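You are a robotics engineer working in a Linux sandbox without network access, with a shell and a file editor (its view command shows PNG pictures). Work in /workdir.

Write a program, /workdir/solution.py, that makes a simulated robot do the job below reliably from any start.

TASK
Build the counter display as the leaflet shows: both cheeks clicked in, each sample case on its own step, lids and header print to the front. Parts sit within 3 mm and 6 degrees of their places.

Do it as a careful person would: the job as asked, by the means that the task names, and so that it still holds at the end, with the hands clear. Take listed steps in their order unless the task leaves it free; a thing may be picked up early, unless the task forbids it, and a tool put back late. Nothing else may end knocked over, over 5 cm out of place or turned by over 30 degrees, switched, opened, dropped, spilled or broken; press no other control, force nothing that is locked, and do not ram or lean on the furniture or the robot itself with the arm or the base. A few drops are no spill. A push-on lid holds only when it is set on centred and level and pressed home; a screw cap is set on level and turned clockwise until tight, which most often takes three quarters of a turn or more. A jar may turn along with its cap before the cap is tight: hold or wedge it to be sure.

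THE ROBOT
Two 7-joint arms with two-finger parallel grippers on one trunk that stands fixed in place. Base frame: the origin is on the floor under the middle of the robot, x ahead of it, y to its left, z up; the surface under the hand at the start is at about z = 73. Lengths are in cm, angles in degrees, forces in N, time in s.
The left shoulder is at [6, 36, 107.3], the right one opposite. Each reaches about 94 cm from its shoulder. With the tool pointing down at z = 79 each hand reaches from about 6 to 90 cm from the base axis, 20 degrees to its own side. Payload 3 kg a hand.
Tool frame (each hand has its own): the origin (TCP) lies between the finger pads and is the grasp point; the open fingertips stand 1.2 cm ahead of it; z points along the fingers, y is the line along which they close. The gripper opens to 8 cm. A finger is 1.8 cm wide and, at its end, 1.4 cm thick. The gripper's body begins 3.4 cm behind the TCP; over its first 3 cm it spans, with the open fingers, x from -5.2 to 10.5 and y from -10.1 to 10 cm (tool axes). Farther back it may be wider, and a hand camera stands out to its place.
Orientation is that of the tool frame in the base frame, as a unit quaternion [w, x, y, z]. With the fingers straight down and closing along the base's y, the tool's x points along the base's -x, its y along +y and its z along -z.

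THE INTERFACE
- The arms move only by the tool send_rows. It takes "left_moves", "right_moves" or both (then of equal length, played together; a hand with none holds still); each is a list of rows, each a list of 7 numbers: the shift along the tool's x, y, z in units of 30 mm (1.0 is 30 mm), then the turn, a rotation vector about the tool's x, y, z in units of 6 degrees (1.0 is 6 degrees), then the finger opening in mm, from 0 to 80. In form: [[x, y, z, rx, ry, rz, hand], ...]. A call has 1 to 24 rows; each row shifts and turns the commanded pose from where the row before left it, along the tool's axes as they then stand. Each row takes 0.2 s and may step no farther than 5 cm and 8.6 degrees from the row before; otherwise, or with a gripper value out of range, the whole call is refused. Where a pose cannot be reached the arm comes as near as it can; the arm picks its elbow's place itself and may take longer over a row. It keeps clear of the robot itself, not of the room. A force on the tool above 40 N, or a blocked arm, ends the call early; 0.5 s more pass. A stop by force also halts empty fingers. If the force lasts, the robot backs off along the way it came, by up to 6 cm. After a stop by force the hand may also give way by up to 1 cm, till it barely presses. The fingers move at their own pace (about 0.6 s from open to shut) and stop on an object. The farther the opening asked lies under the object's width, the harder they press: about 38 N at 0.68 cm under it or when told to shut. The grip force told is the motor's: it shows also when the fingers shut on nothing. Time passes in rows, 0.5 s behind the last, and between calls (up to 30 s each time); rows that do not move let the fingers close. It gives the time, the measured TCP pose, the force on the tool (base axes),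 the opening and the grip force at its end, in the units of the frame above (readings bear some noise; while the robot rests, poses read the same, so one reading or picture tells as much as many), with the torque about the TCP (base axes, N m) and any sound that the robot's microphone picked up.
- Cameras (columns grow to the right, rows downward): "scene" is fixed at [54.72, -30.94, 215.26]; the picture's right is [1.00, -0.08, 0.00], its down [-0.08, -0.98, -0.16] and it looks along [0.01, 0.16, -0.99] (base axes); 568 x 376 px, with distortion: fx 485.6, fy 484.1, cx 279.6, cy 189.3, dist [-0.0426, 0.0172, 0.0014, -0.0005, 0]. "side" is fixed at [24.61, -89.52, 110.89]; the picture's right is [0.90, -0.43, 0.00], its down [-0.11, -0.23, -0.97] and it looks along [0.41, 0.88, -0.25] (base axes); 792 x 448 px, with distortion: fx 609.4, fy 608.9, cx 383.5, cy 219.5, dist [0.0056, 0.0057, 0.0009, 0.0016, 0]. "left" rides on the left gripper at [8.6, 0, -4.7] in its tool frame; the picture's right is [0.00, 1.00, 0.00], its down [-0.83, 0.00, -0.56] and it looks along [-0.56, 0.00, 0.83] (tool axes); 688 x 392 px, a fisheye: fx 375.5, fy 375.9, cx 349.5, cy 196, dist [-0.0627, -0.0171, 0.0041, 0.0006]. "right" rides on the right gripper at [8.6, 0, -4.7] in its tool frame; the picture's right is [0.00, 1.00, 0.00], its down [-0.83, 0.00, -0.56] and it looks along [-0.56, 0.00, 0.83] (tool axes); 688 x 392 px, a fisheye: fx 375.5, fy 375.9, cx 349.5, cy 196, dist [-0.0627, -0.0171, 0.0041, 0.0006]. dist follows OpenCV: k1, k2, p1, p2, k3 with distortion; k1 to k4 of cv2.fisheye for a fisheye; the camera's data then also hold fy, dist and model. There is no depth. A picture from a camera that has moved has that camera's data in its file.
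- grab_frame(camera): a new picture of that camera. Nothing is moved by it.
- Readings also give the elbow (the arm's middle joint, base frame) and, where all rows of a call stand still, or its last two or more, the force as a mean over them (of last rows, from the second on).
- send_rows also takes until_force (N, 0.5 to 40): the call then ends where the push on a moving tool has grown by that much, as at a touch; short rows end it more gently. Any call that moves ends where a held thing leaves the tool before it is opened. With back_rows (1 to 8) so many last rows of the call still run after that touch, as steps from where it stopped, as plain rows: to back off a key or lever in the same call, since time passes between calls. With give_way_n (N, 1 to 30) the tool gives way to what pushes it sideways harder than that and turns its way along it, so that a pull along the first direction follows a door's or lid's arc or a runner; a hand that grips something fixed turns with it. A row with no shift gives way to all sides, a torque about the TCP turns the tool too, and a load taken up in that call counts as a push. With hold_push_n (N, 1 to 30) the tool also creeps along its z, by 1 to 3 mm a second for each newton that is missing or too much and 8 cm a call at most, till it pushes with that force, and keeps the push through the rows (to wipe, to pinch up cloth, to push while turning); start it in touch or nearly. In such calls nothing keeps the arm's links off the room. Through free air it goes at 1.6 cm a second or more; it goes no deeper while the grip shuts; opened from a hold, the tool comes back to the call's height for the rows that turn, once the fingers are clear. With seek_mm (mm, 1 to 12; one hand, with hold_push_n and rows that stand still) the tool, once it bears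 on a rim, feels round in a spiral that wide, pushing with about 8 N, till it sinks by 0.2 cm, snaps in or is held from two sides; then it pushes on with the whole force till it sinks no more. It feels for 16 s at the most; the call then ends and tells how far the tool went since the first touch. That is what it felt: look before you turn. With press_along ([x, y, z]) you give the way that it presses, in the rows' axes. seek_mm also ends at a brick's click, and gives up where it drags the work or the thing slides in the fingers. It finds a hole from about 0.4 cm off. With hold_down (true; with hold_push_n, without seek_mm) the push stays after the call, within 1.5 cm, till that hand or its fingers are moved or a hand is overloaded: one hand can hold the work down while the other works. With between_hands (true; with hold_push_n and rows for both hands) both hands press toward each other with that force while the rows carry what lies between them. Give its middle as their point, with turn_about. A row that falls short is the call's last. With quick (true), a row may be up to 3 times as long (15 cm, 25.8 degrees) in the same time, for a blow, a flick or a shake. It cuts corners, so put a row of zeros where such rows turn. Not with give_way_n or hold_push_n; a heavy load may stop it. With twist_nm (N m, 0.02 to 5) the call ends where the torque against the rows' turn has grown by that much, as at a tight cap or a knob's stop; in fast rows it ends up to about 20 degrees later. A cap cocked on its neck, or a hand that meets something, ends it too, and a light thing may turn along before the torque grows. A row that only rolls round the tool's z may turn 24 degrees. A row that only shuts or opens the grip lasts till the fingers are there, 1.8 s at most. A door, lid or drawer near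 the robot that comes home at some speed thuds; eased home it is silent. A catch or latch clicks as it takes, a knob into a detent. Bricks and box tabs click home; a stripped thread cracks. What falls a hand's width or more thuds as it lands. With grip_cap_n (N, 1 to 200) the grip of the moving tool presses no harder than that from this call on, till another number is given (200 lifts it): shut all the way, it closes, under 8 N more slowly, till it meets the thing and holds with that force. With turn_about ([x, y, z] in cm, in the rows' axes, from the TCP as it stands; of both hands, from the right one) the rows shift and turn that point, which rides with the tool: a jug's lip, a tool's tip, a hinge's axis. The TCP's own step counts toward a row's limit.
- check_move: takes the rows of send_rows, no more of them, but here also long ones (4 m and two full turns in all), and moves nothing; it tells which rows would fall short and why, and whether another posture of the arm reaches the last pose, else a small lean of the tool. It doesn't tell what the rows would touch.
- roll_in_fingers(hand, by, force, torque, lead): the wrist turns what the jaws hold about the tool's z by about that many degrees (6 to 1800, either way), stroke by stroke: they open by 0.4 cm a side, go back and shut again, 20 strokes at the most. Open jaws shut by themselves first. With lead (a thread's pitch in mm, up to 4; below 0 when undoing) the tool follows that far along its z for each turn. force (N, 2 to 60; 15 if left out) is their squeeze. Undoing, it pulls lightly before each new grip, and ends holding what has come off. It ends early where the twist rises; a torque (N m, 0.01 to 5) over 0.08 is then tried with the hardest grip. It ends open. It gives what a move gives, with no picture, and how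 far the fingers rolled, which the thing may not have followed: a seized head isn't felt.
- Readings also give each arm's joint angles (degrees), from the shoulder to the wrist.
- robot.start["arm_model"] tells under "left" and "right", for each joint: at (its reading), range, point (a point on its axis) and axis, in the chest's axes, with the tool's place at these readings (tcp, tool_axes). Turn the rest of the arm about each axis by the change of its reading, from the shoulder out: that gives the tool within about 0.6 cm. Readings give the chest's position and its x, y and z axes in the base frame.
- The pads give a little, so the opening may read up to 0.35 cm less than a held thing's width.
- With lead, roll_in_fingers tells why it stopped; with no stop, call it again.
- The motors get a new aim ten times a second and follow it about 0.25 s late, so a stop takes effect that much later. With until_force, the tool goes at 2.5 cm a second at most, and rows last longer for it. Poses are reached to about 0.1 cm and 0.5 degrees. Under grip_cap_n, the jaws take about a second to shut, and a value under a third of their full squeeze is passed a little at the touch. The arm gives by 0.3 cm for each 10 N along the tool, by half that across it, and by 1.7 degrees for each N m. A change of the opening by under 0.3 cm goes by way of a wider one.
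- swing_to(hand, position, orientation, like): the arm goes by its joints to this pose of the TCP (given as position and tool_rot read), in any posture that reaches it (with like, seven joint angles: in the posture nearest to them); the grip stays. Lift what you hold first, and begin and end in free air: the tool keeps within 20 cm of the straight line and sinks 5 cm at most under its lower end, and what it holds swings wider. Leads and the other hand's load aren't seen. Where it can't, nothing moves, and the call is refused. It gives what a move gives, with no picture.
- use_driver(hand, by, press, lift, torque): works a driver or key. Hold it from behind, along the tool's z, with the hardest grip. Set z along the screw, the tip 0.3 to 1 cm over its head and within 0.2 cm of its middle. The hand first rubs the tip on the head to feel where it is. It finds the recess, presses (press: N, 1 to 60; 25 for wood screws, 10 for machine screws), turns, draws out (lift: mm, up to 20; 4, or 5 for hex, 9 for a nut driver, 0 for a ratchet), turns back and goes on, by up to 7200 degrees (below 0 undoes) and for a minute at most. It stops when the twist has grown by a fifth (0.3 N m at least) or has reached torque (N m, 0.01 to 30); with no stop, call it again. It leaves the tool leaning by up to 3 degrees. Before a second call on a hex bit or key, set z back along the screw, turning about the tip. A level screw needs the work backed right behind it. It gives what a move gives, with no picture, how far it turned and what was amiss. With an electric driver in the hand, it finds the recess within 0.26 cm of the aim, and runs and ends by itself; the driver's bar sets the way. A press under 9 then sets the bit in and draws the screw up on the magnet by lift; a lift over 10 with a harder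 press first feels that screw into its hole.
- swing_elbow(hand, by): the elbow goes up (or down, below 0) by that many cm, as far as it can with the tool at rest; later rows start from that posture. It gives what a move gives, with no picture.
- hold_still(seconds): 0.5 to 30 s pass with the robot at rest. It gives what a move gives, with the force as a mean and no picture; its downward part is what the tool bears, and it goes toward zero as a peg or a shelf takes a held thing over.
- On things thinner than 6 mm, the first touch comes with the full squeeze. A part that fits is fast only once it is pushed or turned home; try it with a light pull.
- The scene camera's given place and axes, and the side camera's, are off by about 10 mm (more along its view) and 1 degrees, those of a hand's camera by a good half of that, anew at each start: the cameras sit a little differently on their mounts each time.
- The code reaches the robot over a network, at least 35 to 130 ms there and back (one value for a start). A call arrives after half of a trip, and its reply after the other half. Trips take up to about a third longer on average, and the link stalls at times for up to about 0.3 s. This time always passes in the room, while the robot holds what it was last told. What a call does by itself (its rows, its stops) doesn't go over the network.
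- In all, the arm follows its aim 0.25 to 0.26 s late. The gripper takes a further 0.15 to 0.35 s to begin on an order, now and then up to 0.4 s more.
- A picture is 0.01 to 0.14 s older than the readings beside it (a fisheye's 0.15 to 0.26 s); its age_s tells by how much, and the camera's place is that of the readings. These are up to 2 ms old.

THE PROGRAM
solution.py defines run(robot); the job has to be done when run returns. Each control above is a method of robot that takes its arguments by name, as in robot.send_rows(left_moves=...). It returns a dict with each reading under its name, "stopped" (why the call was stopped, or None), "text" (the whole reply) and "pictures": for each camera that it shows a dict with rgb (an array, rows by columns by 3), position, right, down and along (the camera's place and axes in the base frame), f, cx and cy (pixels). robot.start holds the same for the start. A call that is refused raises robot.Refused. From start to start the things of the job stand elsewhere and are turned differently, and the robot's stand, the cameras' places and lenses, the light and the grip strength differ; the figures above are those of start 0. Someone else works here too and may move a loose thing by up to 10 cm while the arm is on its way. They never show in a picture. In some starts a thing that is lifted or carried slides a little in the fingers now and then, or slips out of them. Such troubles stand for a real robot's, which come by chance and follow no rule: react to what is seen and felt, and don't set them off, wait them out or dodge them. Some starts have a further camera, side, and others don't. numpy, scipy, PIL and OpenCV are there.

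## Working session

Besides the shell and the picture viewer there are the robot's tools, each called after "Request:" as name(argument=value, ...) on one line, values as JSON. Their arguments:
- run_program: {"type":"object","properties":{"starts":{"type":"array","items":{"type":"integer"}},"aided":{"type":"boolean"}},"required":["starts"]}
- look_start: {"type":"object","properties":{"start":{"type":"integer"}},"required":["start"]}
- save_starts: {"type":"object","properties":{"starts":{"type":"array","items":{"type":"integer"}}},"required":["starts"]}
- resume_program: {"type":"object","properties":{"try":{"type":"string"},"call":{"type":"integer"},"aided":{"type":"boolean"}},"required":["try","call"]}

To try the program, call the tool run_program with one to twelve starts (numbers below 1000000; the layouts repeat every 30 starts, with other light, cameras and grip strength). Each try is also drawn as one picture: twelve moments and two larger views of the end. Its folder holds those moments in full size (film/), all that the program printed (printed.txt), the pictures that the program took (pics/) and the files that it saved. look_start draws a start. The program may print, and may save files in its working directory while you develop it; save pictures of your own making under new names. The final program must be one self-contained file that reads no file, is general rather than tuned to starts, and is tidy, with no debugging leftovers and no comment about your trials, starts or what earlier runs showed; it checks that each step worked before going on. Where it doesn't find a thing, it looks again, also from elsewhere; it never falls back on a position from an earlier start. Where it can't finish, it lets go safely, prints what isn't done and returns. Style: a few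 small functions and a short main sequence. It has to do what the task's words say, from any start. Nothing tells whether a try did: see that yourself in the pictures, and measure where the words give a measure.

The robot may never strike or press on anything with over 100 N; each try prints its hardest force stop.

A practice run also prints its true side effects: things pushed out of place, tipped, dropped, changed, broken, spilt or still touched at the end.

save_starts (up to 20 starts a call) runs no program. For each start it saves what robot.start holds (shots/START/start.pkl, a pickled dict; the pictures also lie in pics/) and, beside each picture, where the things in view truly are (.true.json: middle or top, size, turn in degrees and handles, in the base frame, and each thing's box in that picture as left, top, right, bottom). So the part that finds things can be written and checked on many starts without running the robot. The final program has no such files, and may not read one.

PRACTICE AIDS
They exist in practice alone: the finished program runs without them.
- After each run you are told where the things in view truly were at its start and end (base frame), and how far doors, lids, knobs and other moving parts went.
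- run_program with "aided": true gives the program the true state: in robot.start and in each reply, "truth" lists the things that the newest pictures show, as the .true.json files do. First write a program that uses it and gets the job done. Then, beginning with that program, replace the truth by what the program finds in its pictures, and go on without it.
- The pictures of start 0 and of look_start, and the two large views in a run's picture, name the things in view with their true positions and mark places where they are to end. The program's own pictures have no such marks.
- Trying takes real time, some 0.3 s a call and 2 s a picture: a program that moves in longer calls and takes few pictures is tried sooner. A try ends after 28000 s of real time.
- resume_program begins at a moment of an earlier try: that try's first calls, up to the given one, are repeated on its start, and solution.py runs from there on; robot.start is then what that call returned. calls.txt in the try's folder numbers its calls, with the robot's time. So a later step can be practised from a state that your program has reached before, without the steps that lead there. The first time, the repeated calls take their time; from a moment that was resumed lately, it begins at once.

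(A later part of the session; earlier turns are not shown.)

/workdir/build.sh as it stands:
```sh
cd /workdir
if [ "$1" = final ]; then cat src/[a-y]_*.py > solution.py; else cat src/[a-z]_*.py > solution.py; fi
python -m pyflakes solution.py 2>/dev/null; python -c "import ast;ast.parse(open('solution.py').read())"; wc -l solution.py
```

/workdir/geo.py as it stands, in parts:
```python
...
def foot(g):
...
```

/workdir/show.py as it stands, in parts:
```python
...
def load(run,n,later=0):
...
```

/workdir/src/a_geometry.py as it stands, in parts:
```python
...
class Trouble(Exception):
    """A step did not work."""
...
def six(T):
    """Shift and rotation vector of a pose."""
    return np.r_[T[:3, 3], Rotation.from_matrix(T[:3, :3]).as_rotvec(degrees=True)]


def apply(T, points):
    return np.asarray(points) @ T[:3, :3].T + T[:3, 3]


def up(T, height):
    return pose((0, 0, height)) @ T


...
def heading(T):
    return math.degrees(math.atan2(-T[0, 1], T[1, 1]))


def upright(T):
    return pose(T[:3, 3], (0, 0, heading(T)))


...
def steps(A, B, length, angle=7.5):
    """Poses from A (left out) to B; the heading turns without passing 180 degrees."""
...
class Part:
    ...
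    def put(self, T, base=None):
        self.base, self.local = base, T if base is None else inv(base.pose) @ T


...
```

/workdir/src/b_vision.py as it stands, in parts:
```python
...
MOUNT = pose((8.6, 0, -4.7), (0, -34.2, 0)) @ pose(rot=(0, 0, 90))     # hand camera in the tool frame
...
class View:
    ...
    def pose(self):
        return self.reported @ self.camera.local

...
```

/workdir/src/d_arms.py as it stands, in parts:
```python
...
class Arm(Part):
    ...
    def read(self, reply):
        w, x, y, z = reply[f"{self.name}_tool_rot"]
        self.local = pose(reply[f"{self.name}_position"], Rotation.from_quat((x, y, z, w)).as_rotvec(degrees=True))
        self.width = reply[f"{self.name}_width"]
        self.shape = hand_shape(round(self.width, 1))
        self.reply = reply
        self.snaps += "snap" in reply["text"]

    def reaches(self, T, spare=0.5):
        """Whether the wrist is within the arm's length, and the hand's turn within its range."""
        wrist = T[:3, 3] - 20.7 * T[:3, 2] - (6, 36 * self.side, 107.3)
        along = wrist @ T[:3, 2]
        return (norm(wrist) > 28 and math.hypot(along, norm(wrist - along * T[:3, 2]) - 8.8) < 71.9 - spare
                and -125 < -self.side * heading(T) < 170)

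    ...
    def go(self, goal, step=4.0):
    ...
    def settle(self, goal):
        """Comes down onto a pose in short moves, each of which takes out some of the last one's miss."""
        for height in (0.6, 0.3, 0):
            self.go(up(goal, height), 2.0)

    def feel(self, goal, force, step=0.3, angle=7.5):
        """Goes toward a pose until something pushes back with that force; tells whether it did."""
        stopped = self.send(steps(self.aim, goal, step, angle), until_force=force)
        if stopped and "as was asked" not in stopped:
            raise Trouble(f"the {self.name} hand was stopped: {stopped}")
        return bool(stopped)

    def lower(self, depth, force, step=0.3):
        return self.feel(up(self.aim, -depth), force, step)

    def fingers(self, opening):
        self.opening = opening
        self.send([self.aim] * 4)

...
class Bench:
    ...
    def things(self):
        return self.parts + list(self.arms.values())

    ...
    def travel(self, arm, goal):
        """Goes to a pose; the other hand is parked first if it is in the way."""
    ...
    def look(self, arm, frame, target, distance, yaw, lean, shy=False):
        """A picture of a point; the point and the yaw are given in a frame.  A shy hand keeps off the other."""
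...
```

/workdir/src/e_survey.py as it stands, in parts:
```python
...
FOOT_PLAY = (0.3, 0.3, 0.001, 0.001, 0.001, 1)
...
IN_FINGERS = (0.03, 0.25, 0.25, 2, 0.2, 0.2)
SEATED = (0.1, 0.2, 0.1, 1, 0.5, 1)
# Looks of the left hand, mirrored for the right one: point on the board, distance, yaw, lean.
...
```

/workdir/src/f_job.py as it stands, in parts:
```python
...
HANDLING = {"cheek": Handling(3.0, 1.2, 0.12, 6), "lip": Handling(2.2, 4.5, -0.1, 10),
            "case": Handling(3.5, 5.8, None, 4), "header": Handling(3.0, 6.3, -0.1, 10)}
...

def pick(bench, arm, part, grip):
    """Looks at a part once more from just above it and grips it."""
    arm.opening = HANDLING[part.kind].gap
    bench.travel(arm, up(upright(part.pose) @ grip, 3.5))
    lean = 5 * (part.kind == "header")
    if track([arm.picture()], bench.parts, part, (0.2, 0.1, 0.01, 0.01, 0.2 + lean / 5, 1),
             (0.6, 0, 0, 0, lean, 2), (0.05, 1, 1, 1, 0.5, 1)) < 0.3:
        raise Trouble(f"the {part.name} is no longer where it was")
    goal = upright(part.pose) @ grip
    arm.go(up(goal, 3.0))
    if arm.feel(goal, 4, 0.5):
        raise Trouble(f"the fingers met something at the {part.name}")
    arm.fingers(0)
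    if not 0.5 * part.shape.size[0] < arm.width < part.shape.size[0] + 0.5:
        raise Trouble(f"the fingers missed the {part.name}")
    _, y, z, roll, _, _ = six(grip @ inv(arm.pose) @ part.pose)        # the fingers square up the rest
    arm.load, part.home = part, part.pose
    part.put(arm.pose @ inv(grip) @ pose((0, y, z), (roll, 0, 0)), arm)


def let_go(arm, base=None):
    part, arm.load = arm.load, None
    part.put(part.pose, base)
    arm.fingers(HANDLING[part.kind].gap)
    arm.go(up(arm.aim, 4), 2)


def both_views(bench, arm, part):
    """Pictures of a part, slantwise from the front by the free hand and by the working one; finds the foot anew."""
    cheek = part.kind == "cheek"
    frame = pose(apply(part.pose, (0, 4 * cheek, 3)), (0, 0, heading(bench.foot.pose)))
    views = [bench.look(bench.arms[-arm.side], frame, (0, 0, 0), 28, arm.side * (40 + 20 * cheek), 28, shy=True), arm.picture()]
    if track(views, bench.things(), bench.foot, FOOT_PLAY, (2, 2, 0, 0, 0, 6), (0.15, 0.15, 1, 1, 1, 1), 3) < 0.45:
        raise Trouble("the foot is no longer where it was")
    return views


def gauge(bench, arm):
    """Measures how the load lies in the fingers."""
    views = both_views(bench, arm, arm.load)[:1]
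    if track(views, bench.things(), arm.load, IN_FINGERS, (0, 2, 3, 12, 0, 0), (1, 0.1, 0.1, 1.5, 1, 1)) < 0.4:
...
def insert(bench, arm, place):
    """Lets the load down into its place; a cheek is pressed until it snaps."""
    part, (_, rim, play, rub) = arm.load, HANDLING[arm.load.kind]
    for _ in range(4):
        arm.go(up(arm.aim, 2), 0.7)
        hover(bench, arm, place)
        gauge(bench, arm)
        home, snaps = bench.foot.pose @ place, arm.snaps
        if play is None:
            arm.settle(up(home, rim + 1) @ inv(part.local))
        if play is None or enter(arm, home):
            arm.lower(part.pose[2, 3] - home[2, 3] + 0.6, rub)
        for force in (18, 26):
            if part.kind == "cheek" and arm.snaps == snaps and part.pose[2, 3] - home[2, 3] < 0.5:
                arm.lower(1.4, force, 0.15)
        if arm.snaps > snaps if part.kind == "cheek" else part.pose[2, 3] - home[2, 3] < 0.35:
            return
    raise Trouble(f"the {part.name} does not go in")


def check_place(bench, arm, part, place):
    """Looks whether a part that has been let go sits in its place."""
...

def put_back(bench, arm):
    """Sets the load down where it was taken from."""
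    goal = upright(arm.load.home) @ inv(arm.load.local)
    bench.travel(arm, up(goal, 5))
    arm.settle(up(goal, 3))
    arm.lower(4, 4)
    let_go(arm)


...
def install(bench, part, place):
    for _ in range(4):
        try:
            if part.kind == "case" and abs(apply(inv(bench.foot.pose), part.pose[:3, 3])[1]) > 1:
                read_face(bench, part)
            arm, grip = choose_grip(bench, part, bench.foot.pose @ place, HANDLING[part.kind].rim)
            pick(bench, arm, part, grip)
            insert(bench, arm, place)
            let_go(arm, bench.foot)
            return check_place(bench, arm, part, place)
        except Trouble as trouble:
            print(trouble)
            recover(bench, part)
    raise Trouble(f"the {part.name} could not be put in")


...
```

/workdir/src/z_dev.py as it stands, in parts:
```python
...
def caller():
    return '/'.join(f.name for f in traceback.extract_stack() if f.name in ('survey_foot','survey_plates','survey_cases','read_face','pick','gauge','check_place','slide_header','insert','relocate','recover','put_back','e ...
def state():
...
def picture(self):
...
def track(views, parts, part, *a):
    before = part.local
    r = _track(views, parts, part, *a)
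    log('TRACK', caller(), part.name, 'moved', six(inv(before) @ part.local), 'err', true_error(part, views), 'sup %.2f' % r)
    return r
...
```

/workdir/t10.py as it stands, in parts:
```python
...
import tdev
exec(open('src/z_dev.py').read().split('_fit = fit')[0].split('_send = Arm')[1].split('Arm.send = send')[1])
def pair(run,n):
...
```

```bash
cd /workdir && python - <<'E'
s=open('src/f_job.py').read()
a=s.index('def pick('); b=s.index('def put_back(')
s=s[:a]+'''def pick(bench, arm, part, grip):
    """Grips a part; one that stands on the board is looked at once more from just above."""
    arm.opening = HANDLING[part.kind].gap
    bench.travel(arm, up(upright(part.pose) @ grip, 3.5))
    lean = 5 * (part.kind == "header")
    if part.base is None and track([arm.picture()], bench.parts, part, (0.2, 0.1, 0.01, 0.01, 0.2 + lean / 5, 1),
                                   (0.6, 0, 0, 0, lean, 2), (0.05, 1, 1, 1, 0.5, 1)) < 0.3:
        raise Trouble(f"the {part.name} is no longer where it was")
    goal = upright(part.pose) @ grip
    arm.go(up(goal, 3.0))
    if arm.feel(goal, 4, 0.5):
        raise Trouble(f"the fingers met something at the {part.name}")
    arm.fingers(0)
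    if not 0.5 * part.shape.size[0] < arm.width < part.shape.size[0] + 0.5:
        raise Trouble(f"the fingers missed the {part.name}")
    _, y, z, roll, _, _ = six(grip @ inv(arm.pose) @ part.pose)        # the fingers square up the rest
    arm.load, part.home = part, part.pose
    part.put(arm.pose @ inv(grip) @ pose((0, y, z), (roll, 0, 0)), arm)


def let_go(arm, base=None):
    part, arm.load = arm.load, None
    part.put(part.pose, base)
    arm.fingers(HANDLING[part.kind].gap)
    arm.go(up(arm.aim, 4), 2)


def track_foot(bench, views):
    if track(views, bench.things(), bench.foot, FOOT_PLAY, (1.5, 1.5, 0, 0, 0, 4), (0.15, 0.15, 1, 1, 1, 1), 3) < 0.45:
        raise Trouble("the foot is no longer where it was")


def side_view(bench, arm, part):
    """The free hand's picture of a part, slantwise from the front; both hands also find the foot anew."""
    cheek = part.kind == "cheek"
    frame = pose(apply(part.pose, (0, 4 * cheek, 3)), (0, 0, heading(bench.foot.pose)))
    view = bench.look(bench.arms[-arm.side], frame, (0, 0, 0), 28, arm.side * (40 + 20 * cheek), 28, shy=True)
    track_foot(bench, [view, arm.picture()])
    return view


def gauge(bench, arm):
    """Measures how the load lies in the fingers."""
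    view = side_view(bench, arm, arm.load)
    if track([view], bench.things(), arm.load, IN_FINGERS, (0, 1.5, 3, 9, 0, 0), (1, 0.1, 0.1, 1.5, 1, 1)) < 0.4:
        raise Trouble(f"the {arm.load.name} cannot be made out in the fingers")


def hover(bench, arm, place):
    """Carries the load over its place, a cheek a little beside the steps."""
    part = arm.load
    aside = 1.3 * np.sign(place[1, 3]) * (part.kind == "cheek")
    poses = [bench.foot.pose @ pose((0, aside, HANDLING[part.kind].rim + height)) @ place @ inv(part.local)
             for height in (3.5, 2.5, 1.5)]
    arm.go(up(arm.aim, 2), 0.7)
    bench.travel(arm, next((T for T in poses if arm.reaches(T)), poses[-1]))


def enter(arm, home):
    """Dips the load's near corner into the opening, feels for the end wall and levels it there."""
    part, (_, rim, play, _) = arm.load, HANDLING[arm.load.kind]
    near, half = np.sign(apply(inv(part.local), MOUNT[:3, 3])[1]), part.shape.size[1] / 2
    tilt = math.degrees(0.6 / half)

    def hand(outward, height, tilt):
        corner = pose((0, near * (half + outward), rim + height), (-near * tilt, 0, 0))
        return home @ corner @ pose((0, -near * half, 0)) @ inv(part.local)

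    arm.settle(hand(-0.45, 0.7, tilt))
    if arm.feel(hand(-0.45, -0.6, tilt), 3):
        return False
    arm.feel(hand(0.45, -0.6, tilt), 3, 0.08)
    outward = near * apply(inv(home) @ part.pose, (0, near * half, 0))[1] - half
    arm.feel(hand(max(outward - play, -0.05), -0.6, 0), 5, angle=1)
    return apply(inv(home) @ part.pose, (0, -near * half, 0))[2] < rim - 0.3


def slot_in(arm, home):
    """Lets a plate down into its slots, and presses a cheek until it snaps; tells whether that worked."""
    part, snaps = arm.load, arm.snaps
    if not enter(arm, home):
        return False
    arm.lower(part.pose[2, 3] - home[2, 3] + 0.6, HANDLING[part.kind].rub)
    if part.kind != "cheek":
        return part.pose[2, 3] - home[2, 3] < 0.35
    for force in (18, 26):
        if arm.snaps == snaps and part.pose[2, 3] - home[2, 3] < 0.6:
            arm.lower(1.4, force, 0.15)
    return arm.snaps > snaps


def set_down(arm, home):
    """Stands a case on its step, again and again until it is right on the spot; tells whether it got down."""
    part = arm.load
    arm.settle(up(home, min(part.pose[2, 3] - home[2, 3], HANDLING["case"].rim + 1)) @ inv(part.local))
    arm.lower(part.pose[2, 3] - home[2, 3] + 1, HANDLING["case"].rub)
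    height = part.pose[2, 3] - home[2, 3]
    for _ in range(8):
        if height > 3 or norm(part.pose[:2, 3] - home[:2, 3]) < 0.08:
            break
        arm.go(up(home, height + 0.35) @ inv(part.local))
        arm.feel(up(home, height - 0.6) @ inv(part.local), HANDLING["case"].rub, 0.2)
    return height < 3


def insert(bench, arm, place):
    """Takes the load to its place; a case that already stands on its step is only shifted."""
    part = arm.load
    if part.kind == "case" and norm(part.pose[:3, 3] - apply(bench.foot.pose, place[:3, 3])) < 1:
        arm.go(up(arm.aim, 0.35))
        return set_down(arm, bench.foot.pose @ place)
    for _ in range(4):
        hover(bench, arm, place)
        gauge(bench, arm)
        if (set_down if part.kind == "case" else slot_in)(arm, bench.foot.pose @ place):
            return
    raise Trouble(f"the {part.name} does not go in")


def sits_right(bench, arm, part, place):
    """Looks whether a part that has been let go sits in its place."""
    part.put(bench.foot.pose @ place, bench.foot)
    if part.kind == "case":
        view = bench.look(arm, part.pose, (0, 0, 5), 24, 0, 5)
        track_foot(bench, [view])
        seen = track([view], bench.things(), part, ON_STEP, (0.6, 0.5, 0, 0, 0, 2), (0.1, 0.1, 1, 1, 1, 1))
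    else:
        seen = track([side_view(bench, arm, part)], bench.things(), part, SEATED, (0, 0, 2, 4, 0, 0), (1, 1, 0.1, 1, 1, 1))
    if seen < 0.35:
        part.put(part.pose)
        raise Trouble(f"the {part.name} is not to be seen in its place")
    miss = six(inv(place) @ part.local)
    if part.kind == "case":
        return norm(miss[:2]) < 0.19 and abs(miss[5]) < 4
    if part.kind == "cheek" or (abs(miss[2]) < 0.3 and abs(miss[3]) < 3):
        part.local = place
    return part.local is place


'''+s[b:]
s=s.replace('''    for _ in range(4):
        try:
            if part.kind == "case" and abs(apply(inv(bench.foot.pose), part.pose[:3, 3])[1]) > 1:''','''    for _ in range(6):
        try:
            if part.kind == "case" and part.base is None:''')
s=s.replace('''            return check_place(bench, arm, part, place)
''','''            if sits_right(bench, arm, part, place):
                return
''')
open('src/f_job.py','w').write(s)
s=open('src/e_survey.py').read()
s=s.replace("SEATED = (0.1, 0.2, 0.1, 1, 0.5, 1)","SEATED = (0.05, 0.05, 0.2, 1, 0.5, 0.5)\nON_STEP = (0.3, 0.3, 0.01, 0.01, 0.01, 1)")
open('src/e_survey.py','w').write(s)
s=open('src/z_dev.py').read()
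s=s.replace("'check_place'","'sits_right'").replace("'enter'))","'enter','set_down'))")
open('src/z_dev.py','w').write(s)
E
sh build.sh; rm -rf runs/007* runs/003* runs/004*; df -h /workdir | tail -1
```

```text
1102 solution.py
/dev/vda        252G  2.8G   79G   4% /
```

Request:
run_program(starts=[2,3,5,7,8,10,11,12,13,14], aided=true)

```text
start 2: the program ran to its end; ended at 763 s after 490 calls; force stops 0; side effects: none; picture: runs/010_start2/film.png
truly, at the start (base frame, cm): display lip middle [48.3, 33.0, 76.1], turned -90.0 degrees; display lip middle [52.9, 33.0, 76.1], turned -90.0 degrees; display lip middle [57.5, 33.0, 76.1], turned -90.0 degrees; display lip middle [62.1, 33.0, 76.1], turned -90.0 degrees; display lip middle [66.7, 33.0, 76.1], turned -90.0 degrees; black sample case middle [60.5, -22.5, 78.2], turned -88.0 degrees; red sample case middle [72.7, -22.8, 78.2], turned -92.0 degrees; yellow sample case middle [54.4, -22.2, 78.2], turned -88.0 degrees; green sample case middle [66.6, -22.4, 78.2], turned -92.0 degrees; blue sample case middle [46.9, -20.9, 78.2], turned -53.0 degrees; header card middle [72.1, 33.0, 81.8], turned -90.0 degrees; left cheek middle [61.8, 19.8, 82.0], turned -90.0 degrees; right cheek middle [61.8, -8.8, 82.0], turned -90.0 degrees; stepped display foot middle [62.8, 5.5, 79.1], turned -90.0 degrees; display kit board middle [60.8, 5.5, 74.8], turned -90.0 degrees; leaflet middle [92.3, -2.0, 86.3], turned -82.0 degrees
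truly, at the end (base frame, cm): display lip middle [68.6, 6.0, 85.9], turned -89.0 degrees; display lip middle [64.6, 6.0, 83.9], turned -89.0 degrees; display lip middle [60.6, 5.9, 81.9], turned -89.0 degrees; display lip middle [56.7, 5.8, 79.9], turned -89.0 degrees; display lip middle [52.6, 5.8, 77.9], turned -89.0 degrees; black sample case middle [54.6, 5.6, 80.0], turned -89.0 degrees; red sample case middle [58.6, 5.8, 82.0], turned -90.0 degrees; yellow sample case middle [62.6, 5.6, 84.0], turned -89.0 degrees; green sample case middle [66.6, 5.6, 86.0], turned -89.0 degrees; blue sample case middle [46.9, -20.9, 78.2], turned -53.0 degrees; header card middle [72.5, 25.4, 81.8], turned -89.0 degrees; left cheek middle [62.6, 12.7, 82.6], turned -89.0 degrees; right cheek middle [62.8, -0.9, 82.6], turned -89.0 degrees; stepped display foot middle [62.7, 5.9, 79.1], turned -89.0 degrees; display kit board middle [60.8, 5.5, 74.8], turned -90.0 degrees; leaflet middle [92.3, -2.0, 86.3], turned -82.0 degrees
the foot is no longer where it was | pic 81
the fingers met something at the green case | pic 81
the fingers met something at the green case | pic 81
the fingers met something at the green case | pic 81
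the fingers met something at the green case | pic 81
the fingers met something at the green case | pic 81
EXC Trouble('the green case could not be put in')  81 | pic 81
t 722.9 pics 81 cpu 113 | pic 81

start 3: the program ran to its end; ended at 821 s after 527 calls; force stops 0; side effects: none; picture: runs/010_start3/film.png
truly, at the start (base frame, cm): display lip middle [53.3, 18.0, 76.1], turned -90.0 degrees; display lip middle [57.9, 18.0, 76.1], turned -90.0 degrees; display lip middle [62.5, 18.0, 76.1], turned -90.0 degrees; display lip middle [67.1, 18.0, 76.1], turned -90.0 degrees; display lip middle [71.7, 18.0, 76.1], turned -90.0 degrees; black sample case middle [65.5, -37.5, 78.2], turned -88.0 degrees; red sample case middle [77.7, -37.9, 78.2], turned -92.0 degrees; yellow sample case middle [59.4, -37.2, 78.2], turned -88.0 degrees; green sample case middle [71.6, -37.4, 78.2], turned -92.0 degrees; blue sample case middle [53.3, -37.9, 78.2], turned -88.0 degrees; header card middle [77.1, 18.0, 81.8], turned -90.0 degrees; left cheek middle [66.8, 4.8, 82.0], turned -90.0 degrees; right cheek middle [66.8, -23.8, 82.0], turned -90.0 degrees; stepped display foot middle [67.8, -9.5, 79.1], turned -90.0 degrees; display kit board middle [65.8, -9.5, 74.8], turned -90.0 degrees
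truly, at the end (base frame, cm): display lip middle [73.8, -9.2, 85.9], turned -91.0 degrees; display lip middle [69.8, -9.2, 83.9], turned -91.0 degrees; display lip middle [65.8, -9.1, 81.9], turned -91.0 degrees; display lip middle [61.8, -9.0, 79.9], turned -91.0 degrees; display lip middle [57.8, -8.9, 77.9], turned -91.0 degrees; black sample case middle [59.9, -9.1, 80.0], turned -91.0 degrees; red sample case middle [63.9, -9.0, 82.0], turned 88.0 degrees; yellow sample case middle [67.8, -9.1, 84.0], turned -91.0 degrees; green sample case middle [71.8, -9.3, 86.0], turned -92.0 degrees; blue sample case middle [75.8, -9.3, 88.0], turned -91.0 degrees; header card middle [77.5, 11.0, 81.8], turned -90.0 degrees; left cheek middle [67.9, -2.4, 82.6], turned -91.0 degrees; right cheek middle [67.7, -16.0, 82.6], turned -91.0 degrees; stepped display foot middle [67.8, -9.2, 79.1], turned -91.0 degrees; display kit board middle [65.8, -9.5, 74.8], turned -90.0 degrees; leaflet middle [94.5, -14.4, 86.3], turned -89.0 degrees
the red case slipped out of the right hand | pic 64
the foot is no longer where it was | pic 93
EXC Trouble('the header was not found')  93 | pic 93
t 821.1 pics 93 cpu 126 | pic 93

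start 5: the program ran to its end; ended at 724 s after 466 calls; force stops 0; side effects: none; picture: runs/010_start5/film.png
truly, at the start (base frame, cm): display lip middle [53.3, 23.0, 76.1], turned -90.0 degrees; display lip middle [57.9, 23.0, 76.1], turned -90.0 degrees; display lip middle [62.5, 23.0, 76.1], turned -90.0 degrees; display lip middle [67.1, 23.0, 76.1], turned -90.0 degrees; display lip middle [71.7, 23.0, 76.1], turned -90.0 degrees; black sample case middle [65.5, -32.5, 78.2], turned -88.0 degrees; red sample case middle [77.7, -32.8, 78.2], turned -92.0 degrees; yellow sample case middle [59.4, -32.2, 78.2], turned -88.0 degrees; green sample case middle [71.6, -32.4, 78.2], turned -92.0 degrees; blue sample case middle [53.3, -32.9, 78.2], turned -88.0 degrees; header card middle [77.1, 23.0, 81.8], turned -90.0 degrees; left cheek middle [66.8, 9.8, 82.0], turned -90.0 degrees; right cheek middle [66.8, -18.8, 82.0], turned -90.0 degrees; stepped display foot middle [67.8, -4.5, 79.1], turned -90.0 degrees; display kit board middle [65.8, -4.5, 74.8], turned -90.0 degrees
truly, at the end (base frame, cm): display lip middle [73.4, -4.2, 85.9], turned -90.0 degrees; display lip middle [69.3, -4.2, 83.9], turned -90.0 degrees; display lip middle [65.4, -4.2, 81.9], turned -90.0 degrees; display lip middle [61.3, -4.2, 79.9], turned -90.0 degrees; display lip middle [57.4, -4.3, 77.9], turned -90.0 degrees; black sample case middle [59.4, -4.3, 80.0], turned -90.0 degrees; red sample case middle [63.4, -4.3, 82.0], turned -90.0 degrees; yellow sample case middle [67.3, -4.3, 84.0], turned -91.0 degrees; green sample case middle [71.3, -4.3, 86.0], turned -89.0 degrees; blue sample case middle [53.3, -32.9, 78.2], turned -88.0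 degrees; header card middle [77.2, 15.5, 81.8], turned -89.0 degrees; left cheek middle [67.4, 2.6, 82.6], turned -90.0 degrees; right cheek middle [67.4, -11.0, 82.6], turned -90.0 degrees; stepped display foot middle [67.4, -4.2, 79.1], turned -90.0 degrees; display kit board middle [65.7, -4.5, 74.8], turned -90.0 degrees; leaflet middle [98.7, 6.4, 86.3], turned -98.0 degrees
the foot is no longer where it was | pic 77
the fingers met something at the green case | pic 77
the fingers met something at the green case | pic 77
the fingers met something at the green case | pic 77
the fingers met something at the green case | pic 77
the fingers met something at the green case | pic 77
EXC Trouble('the green case could not be put in')  77 | pic 77
t 684.6 pics 77 cpu 112 | pic 77

start 7: the program ran to its end; ended at 764 s after 480 calls; force stops 0; side effects: sample blue on the floor; picture: runs/010_start7/film.png
truly, at the start (base frame, cm): display lip middle [58.3, 18.0, 76.1], turned -90.0 degrees; display lip middle [62.9, 18.0, 76.1], turned -90.0 degrees; display lip middle [67.5, 18.0, 76.1], turned -90.0 degrees; display lip middle [72.1, 18.0, 76.1], turned -90.0 degrees; display lip middle [76.7, 18.0, 76.1], turned -90.0 degrees; black sample case middle [70.5, -37.5, 78.2], turned -88.0 degrees; red sample case middle [82.7, -37.8, 78.2], turned -92.0 degrees; yellow sample case middle [65.3, -38.8, 78.2], turned 95.0 degrees; green sample case middle [76.6, -37.4, 78.2], turned -92.0 degrees; blue sample case middle [57.7, -36.3, 78.2], turned -76.0 degrees; header card middle [82.1, 18.0, 81.8], turned -90.0 degrees; left cheek middle [71.8, 4.8, 82.0], turned -90.0 degrees; right cheek middle [71.8, -23.8, 82.0], turned -90.0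 degrees; stepped display foot middle [72.8, -9.5, 79.1], turned -90.0 degrees; display kit board middle [70.8, -9.5, 74.8], turned -90.0 degrees
truly, at the end (base frame, cm): display lip middle [78.6, -9.6, 85.9], turned -91.0 degrees; display lip middle [74.6, -9.5, 83.9], turned -91.0 degrees; display lip middle [70.6, -9.3, 81.9], turned -91.0 degrees; display lip middle [66.6, -9.4, 79.9], turned -91.0 degrees; display lip middle [62.6, -9.2, 77.9], turned -91.0 degrees; black sample case middle [64.7, -9.1, 80.0], turned 89.0 degrees; red sample case middle [68.6, -9.3, 82.0], turned -91.0 degrees; yellow sample case middle [72.6, -9.8, 84.0], turned -93.0 degrees; green sample case middle [76.5, -9.4, 86.0], turned -91.0 degrees; blue sample case middle [43.5, -57.6, 1.2], turned -112.0 degrees; header card middle [82.0, 10.3, 81.8], turned -90.0 degrees; left cheek middle [72.8, -2.6, 82.6], turned -91.0 degrees; right cheek middle [72.5, -16.2, 82.6], turned -91.0 degrees; reject base with a missing corner middle [42.0, 61.0, 86.1], turned 98.0 degrees; stepped display foot middle [72.6, -9.4, 79.1], turned -91.0 degrees; ribbed case lid middle [27.0, 64.0, 86.4], turned -7.0 degrees
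the blue case slipped out of the right hand | pic 78
the blue case slipped out of the right hand | pic 83
EXC Trouble('the blue case was not found')  86 | pic 86
t 685.6 pics 86 cpu 107 | pic 86

start 8: the program ran to its end; ended at 683 s after 440 calls; force stops 0; side effects: none; picture: runs/010_start8/film.png
truly, at the start (base frame, cm): display lip middle [48.3, 18.0, 76.1], turned -90.0 degrees; display lip middle [52.9, 18.0, 76.1], turned -90.0 degrees; display lip middle [57.5, 18.0, 76.1], turned -90.0 degrees; display lip middle [62.1, 18.0, 76.1], turned -90.0 degrees; display lip middle [66.7, 18.0, 76.1], turned -90.0 degrees; black sample case middle [60.5, -37.5, 78.2], turned -88.0 degrees; red sample case middle [72.7, -37.8, 78.2], turned -92.0 degrees; yellow sample case middle [54.4, -37.2, 78.2], turned -88.0 degrees; green sample case middle [66.6, -37.4, 78.2], turned -92.0 degrees; blue sample case middle [48.3, -37.9, 78.2], turned -88.0 degrees; header card middle [72.1, 18.0, 81.8], turned -90.0 degrees; left cheek middle [61.8, 4.8, 82.0], turned -90.0 degrees; right cheek middle [61.8, -23.8, 82.0], turned -90.0 degrees; stepped display foot middle [62.8, -9.5, 79.1], turned -90.0 degrees; display kit board middle [60.8, -9.5, 74.8], turned -90.0 degrees; leaflet middle [92.4, 1.4, 86.3], turned -91.0 degrees
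truly, at the end (base frame, cm): display lip middle [68.7, -8.9, 85.9], turned -91.0 degrees; display lip middle [64.7, -8.9, 83.9], turned -91.0 degrees; display lip middle [60.7, -8.8, 81.9], turned -91.0 degrees; display lip middle [56.8, -8.7, 79.9], turned -91.0 degrees; display lip middle [52.7, -8.7, 77.9], turned -91.0 degrees; black sample case middle [54.8, -8.7, 80.0], turned -91.0 degrees; red sample case middle [58.8, -8.8, 82.0], turned -91.0 degrees; yellow sample case middle [62.7, -8.8, 84.0], turned -91.0 degrees; green sample case middle [66.6, -37.4, 78.2], turned -92.0 degrees; blue sample case middle [48.3, -37.9, 78.2], turned -88.0 degrees; header card middle [72.5, 10.6, 81.8], turned -90.0 degrees; left cheek middle [62.9, -2.1, 82.6], turned -91.0 degrees; right cheek middle [62.7, -15.7, 82.6], turned -91.0 degrees; stepped display foot middle [62.8, -8.9, 79.1], turned -91.0 degrees; display kit board middle [60.8, -9.5, 74.8], turned -90.0 degrees; leaflet middle [92.4, 1.4, 86.3], turned -91.0 degrees
the fingers met something at the yellow case | pic 74
the fingers met something at the yellow case | pic 74
the fingers met something at the yellow case | pic 74
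EXC Trouble('the yellow case could not be put in')  74 | pic 74
t 661.3 pics 74 cpu 100 | pic 74

start 10: the program ran to its end; ended at 679 s after 449 calls; force stops 0; side effects: none; picture: runs/010_start10/film.png
truly, at the start (base frame, cm): display lip middle [48.3, 23.0, 76.1], turned -90.0 degrees; display lip middle [52.9, 23.0, 76.1], turned -90.0 degrees; display lip middle [57.5, 23.0, 76.1], turned -90.0 degrees; display lip middle [62.1, 23.0, 76.1], turned -90.0 degrees; display lip middle [66.7, 23.0, 76.1], turned -90.0 degrees; black sample case middle [60.5, -32.5, 78.2], turned -88.0 degrees; red sample case middle [72.7, -32.8, 78.2], turned -92.0 degrees; yellow sample case middle [54.4, -32.2, 78.2], turned -88.0 degrees; green sample case middle [66.6, -32.4, 78.2], turned -92.0 degrees; blue sample case middle [48.3, -32.9, 78.2], turned -88.0 degrees; header card middle [72.1, 23.0, 81.8], turned -90.0 degrees; left cheek middle [61.8, 9.8, 82.0], turned -90.0 degrees; right cheek middle [61.8, -18.8, 82.0], turned -90.0 degrees; stepped display foot middle [62.8, -4.5, 79.1], turned -90.0 degrees; display kit board middle [60.8, -4.5, 74.8], turned -90.0 degrees
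truly, at the end (base frame, cm): display lip middle [68.4, -4.4, 85.9], turned -91.0 degrees; display lip middle [64.4, -4.3, 83.9], turned -91.0 degrees; display lip middle [60.4, -4.3, 81.9], turned -91.0 degrees; display lip middle [56.4, -4.2, 79.9], turned -91.0 degrees; display lip middle [52.4, -4.2, 77.9], turned -91.0 degrees; black sample case middle [54.5, -4.2, 80.0], turned -91.0 degrees; red sample case middle [58.4, -4.3, 82.0], turned -91.0 degrees; yellow sample case middle [62.4, -4.4, 84.0], turned -91.0 degrees; green sample case middle [66.4, -4.5, 86.0], turned -91.0 degrees; blue sample case middle [48.3, -32.9, 78.2], turned -88.0 degrees; header card middle [72.6, 15.4, 81.8], turned -90.0 degrees; left cheek middle [62.5, 2.5, 82.6], turned -91.0 degrees; right cheek middle [62.3, -11.1, 82.6], turned -91.0 degrees; stepped display foot middle [62.4, -4.3, 79.1], turned -91.0 degrees; display kit board middle [60.8, -4.5, 74.8], turned -90.0 degrees; leaflet middle [92.7, -4.2, 86.3], turned -85.0 degrees
the foot is no longer where it was | pic 77
the fingers met something at the green case | pic 77
the fingers met something at the green case | pic 77
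the fingers met something at the green case | pic 77
the fingers met something at the green case | pic 77
the fingers met something at the green case | pic 77
EXC Trouble('the green case could not be put in')  77 | pic 77
t 678.5 pics 77 cpu 106 | pic 77

start 11: the program ran to its end; ended at 318 s after 213 calls; force stops 1, the hardest at 49 N; side effects: display lip is still touched; display header is still touched; picture: runs/010_start11/film.png
truly, at the start (base frame, cm): display lip middle [48.3, 28.0, 76.1], turned -90.0 degrees; display lip middle [52.9, 28.0, 76.1], turned -90.0 degrees; display lip middle [57.5, 28.0, 76.1], turned -90.0 degrees; display lip middle [62.1, 28.0, 76.1], turned -90.0 degrees; display lip middle [66.7, 28.0, 76.1], turned -90.0 degrees; black sample case middle [60.5, -27.5, 78.2], turned -88.0 degrees; red sample case middle [72.7, -27.8, 78.2], turned -92.0 degrees; yellow sample case middle [54.4, -27.2, 78.2], turned -88.0 degrees; green sample case middle [66.6, -27.4, 78.2], turned -92.0 degrees; blue sample case middle [48.3, -27.9, 78.2], turned -88.0 degrees; header card middle [72.1, 28.0, 81.8], turned -90.0 degrees; left cheek middle [61.8, 14.8, 82.0], turned -90.0 degrees; right cheek middle [61.8, -13.8, 82.0], turned -90.0 degrees; stepped display foot middle [62.8, 0.5, 79.1], turned -90.0 degrees; display kit board middle [60.8, 0.5, 74.8], turned -90.0 degrees
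truly, at the end (base frame, cm): display lip middle [48.3, 28.0, 76.1], turned -90.0 degrees; display lip middle [52.9, 28.0, 76.1], turned -90.0 degrees; display lip middle [57.5, 28.0, 76.1], turned -90.0 degrees; display lip middle [62.1, 28.0, 76.1], turned -90.0 degrees; display lip middle [67.4, 27.8, 81.0], turned -90.0 degrees; black sample case middle [60.5, -27.5, 78.2], turned -88.0 degrees; red sample case middle [72.7, -27.8, 78.2], turned -92.0 degrees; yellow sample case middle [54.4, -27.2, 78.2], turned -88.0 degrees; green sample case middle [66.6, -27.4, 78.2], turned -92.0 degrees; blue sample case middle [48.3, -27.9, 78.2], turned -88.0 degrees; header card middle [72.1, 19.7, 81.9], turned -90.0 degrees; left cheek middle [62.8, 8.1, 82.6], turned -93.0 degrees; right cheek middle [62.1, -5.5, 82.6], turned -93.0 degrees; stepped display foot middle [62.5, 1.3, 79.1], turned -93.0 degrees; display kit board middle [60.8, 0.5, 74.8], turned -90.0 degrees; leaflet middle [92.5, 5.0, 86.3], turned -83.0 degrees
the lip does not go in | pic 39
EXC Trouble('the left hand was stopped: stopped in row 1 (left hand): the force on the tool passed its limit at 49 N (the readings are from after the stop); the commanded pose is now the measured one')  39 | pic 39
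t 318.3 pics 39 cpu 53 | pic 39

start 12: the program ran to its end; ended at 724 s after 462 calls; force stops 0; side effects: none; picture: runs/010_start12/film.png
truly, at the start (base frame, cm): display lip middle [53.3, 18.0, 76.1], turned -90.0 degrees; display lip middle [57.9, 18.0, 76.1], turned -90.0 degrees; display lip middle [62.5, 18.0, 76.1], turned -90.0 degrees; display lip middle [67.1, 18.0, 76.1], turned -90.0 degrees; display lip middle [71.7, 18.0, 76.1], turned -90.0 degrees; black sample case middle [65.5, -37.5, 78.2], turned -88.0 degrees; red sample case middle [77.7, -37.8, 78.2], turned -92.0 degrees; yellow sample case middle [59.4, -37.2, 78.2], turned -88.0 degrees; green sample case middle [71.6, -37.4, 78.2], turned -92.0 degrees; blue sample case middle [53.3, -37.9, 78.2], turned -88.0 degrees; header card middle [77.1, 18.0, 81.8], turned -90.0 degrees; left cheek middle [66.8, 4.8, 82.0], turned -90.0 degrees; right cheek middle [66.8, -23.8, 82.0], turned -90.0 degrees; stepped display foot middle [67.8, -9.5, 79.1], turned -90.0 degrees; display kit board middle [65.8, -9.5, 74.8], turned -90.0 degrees
truly, at the end (base frame, cm): display lip middle [73.9, -9.2, 85.9], turned -90.0 degrees; display lip middle [69.9, -9.2, 83.9], turned -90.0 degrees; display lip middle [65.9, -9.2, 81.9], turned -90.0 degrees; display lip middle [61.9, -9.2, 79.9], turned -90.0 degrees; display lip middle [57.8, -9.2, 77.9], turned -90.0 degrees; black sample case middle [59.8, -9.3, 80.0], turned -90.0 degrees; red sample case middle [63.9, -9.3, 82.0], turned -90.0 degrees; yellow sample case middle [67.9, -9.4, 84.0], turned -90.0 degrees; green sample case middle [71.9, -9.4, 86.0], turned -90.0 degrees; blue sample case middle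 [53.3, -37.9, 78.2], turned -88.0 degrees; header card middle [77.6, 10.5, 81.8], turned -90.0 degrees; left cheek middle [67.9, -2.5, 82.6], turned -90.0 degrees; right cheek middle [67.9, -16.1, 82.6], turned -90.0 degrees; stepped display foot middle [67.9, -9.3, 79.1], turned -90.0 degrees; display kit board middle [65.8, -9.5, 74.8], turned -90.0 degrees; leaflet middle [99.1, -14.2, 86.3], turned -98.0 degrees
the red case slipped out of the right hand | pic 62
the fingers met something at the green case | pic 80
the fingers met something at the green case | pic 80
the fingers met something at the green case | pic 80
the fingers met something at the green case | pic 80
the fingers met something at the green case | pic 80
EXC Trouble('the green case could not be put in')  80 | pic 80
t 683.0 pics 80 cpu 111 | pic 80

start 13: the program ran to its end; ended at 813 s after 515 calls; force stops 0; side effects: none; picture: runs/010_start13/film.png
truly, at the start (base frame, cm): display lip middle [43.3, 18.0, 76.1], turned -90.0 degrees; display lip middle [47.9, 18.0, 76.1], turned -90.0 degrees; display lip middle [52.5, 18.0, 76.1], turned -90.0 degrees; display lip middle [57.1, 18.0, 76.1], turned -90.0 degrees; display lip middle [61.7, 18.0, 76.1], turned -90.0 degrees; black sample case middle [55.5, -37.5, 78.2], turned -88.0 degrees; red sample case middle [67.7, -37.9, 78.2], turned -92.0 degrees; yellow sample case middle [49.4, -37.2, 78.2], turned -88.0 degrees; green sample case middle [61.6, -37.4, 78.2], turned -92.0 degrees; blue sample case middle [44.7, -36.4, 78.2], turned -97.0 degrees; header card middle [67.1, 18.0, 81.8], turned -90.0 degrees; left cheek middle [56.8, 4.8, 82.0], turned -90.0 degrees; right cheek middle [56.8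, -23.8, 82.0], turned -90.0 degrees; stepped display foot middle [57.8, -9.5, 79.1], turned -90.0 degrees; display kit board middle [55.8, -9.5, 74.8], turned -90.0 degrees; leaflet middle [85.2, -4.4, 86.3], turned -90.0 degrees
truly, at the end (base frame, cm): display lip middle [63.3, -8.8, 85.9], turned -90.0 degrees; display lip middle [59.3, -8.8, 83.9], turned -90.0 degrees; display lip middle [55.3, -8.8, 81.9], turned -90.0 degrees; display lip middle [51.3, -8.8, 79.9], turned -90.0 degrees; display lip middle [47.3, -8.8, 77.9], turned -90.0 degrees; black sample case middle [49.0, -8.7, 80.0], turned -92.0 degrees; red sample case middle [53.3, -8.8, 82.0], turned -91.0 degrees; yellow sample case middle [57.3, -8.8, 84.0], turned -91.0 degrees; green sample case middle [61.3, -8.9, 86.0], turned -91.0 degrees; blue sample case middle [65.3, -9.0, 88.0], turned -90.0 degrees; header card middle [67.3, -8.9, 91.6], turned -91.0 degrees; left cheek middle [57.5, -2.0, 82.6], turned -91.0 degrees; right cheek middle [57.3, -15.6, 82.6], turned -91.0 degrees
t 810.4 pics 89 cpu 121 | pic 89

start 14: the program ran to its end; ended at 656 s after 438 calls; force stops 0; side effects: none; picture: runs/010_start14/film.png
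truly, at the start (base frame, cm): display lip middle [38.3, 18.0, 76.1], turned -90.0 degrees; display lip middle [42.9, 18.0, 76.1], turned -90.0 degrees; display lip middle [47.5, 18.0, 76.1], turned -90.0 degrees; display lip middle [52.1, 18.0, 76.1], turned -90.0 degrees; display lip middle [56.7, 18.0, 76.1], turned -90.0 degrees; black sample case middle [50.5, -37.5, 78.2], turned -88.0 degrees; red sample case middle [62.7, -37.8, 78.2], turned -92.0 degrees; yellow sample case middle [44.4, -37.2, 78.2], turned -88.0 degrees; green sample case middle [56.6, -37.4, 78.2], turned -92.0 degrees; blue sample case middle [38.3, -37.9, 78.2], turned -88.0 degrees; header card middle [62.1, 18.0, 81.8], turned -90.0 degrees; left cheek middle [51.8, 4.8, 82.0], turned -90.0 degrees; right cheek middle [51.8, -23.8, 82.0], turned -90.0 degrees; stepped display foot middle [52.8, -9.5, 79.1], turned -90.0 degrees; display kit board middle [50.8, -9.5, 74.8], turned -90.0 degrees
truly, at the end (base frame, cm): display lip middle [58.7, -9.1, 85.9], turned -90.0 degrees; display lip middle [54.7, -9.1, 83.9], turned -90.0 degrees; display lip middle [50.7, -9.0, 81.9], turned -90.0 degrees; display lip middle [46.7, -9.1, 79.9], turned -90.0 degrees; display lip middle [42.7, -9.1, 77.9], turned -90.0 degrees; black sample case middle [44.8, -9.2, 80.0], turned -90.0 degrees; red sample case middle [48.8, -9.2, 82.0], turned -90.0 degrees; yellow sample case middle [52.6, -9.1, 84.0], turned -90.0 degrees; green sample case middle [56.6, -37.4, 78.2], turned -92.0 degrees; blue sample case middle [38.3, -37.9, 78.2], turned -88.0 degrees; header card middle [62.5, 10.4, 81.8], turned -89.0 degrees; left cheek middle [52.8, -2.3, 82.6], turned -90.0 degrees; right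 cheek middle [52.7, -15.9, 82.6], turned -90.0 degrees; stepped display foot middle [52.8, -9.1, 79.1], turned -90.0 degrees; display kit board middle [50.8, -9.5, 74.8], turned -90.0 degrees; leaflet middle [83.2, -17.4, 86.3], turned -87.0 degrees
the fingers met something at the yellow case | pic 74
the fingers met something at the yellow case | pic 74
the fingers met something at the yellow case | pic 74
the fingers met something at the yellow case | pic 74
the fingers met something at the yellow case | pic 74
EXC Trouble('the yellow case could not be put in')  74 | pic 74
t 655.9 pics 74 cpu 104 | pic 74
```

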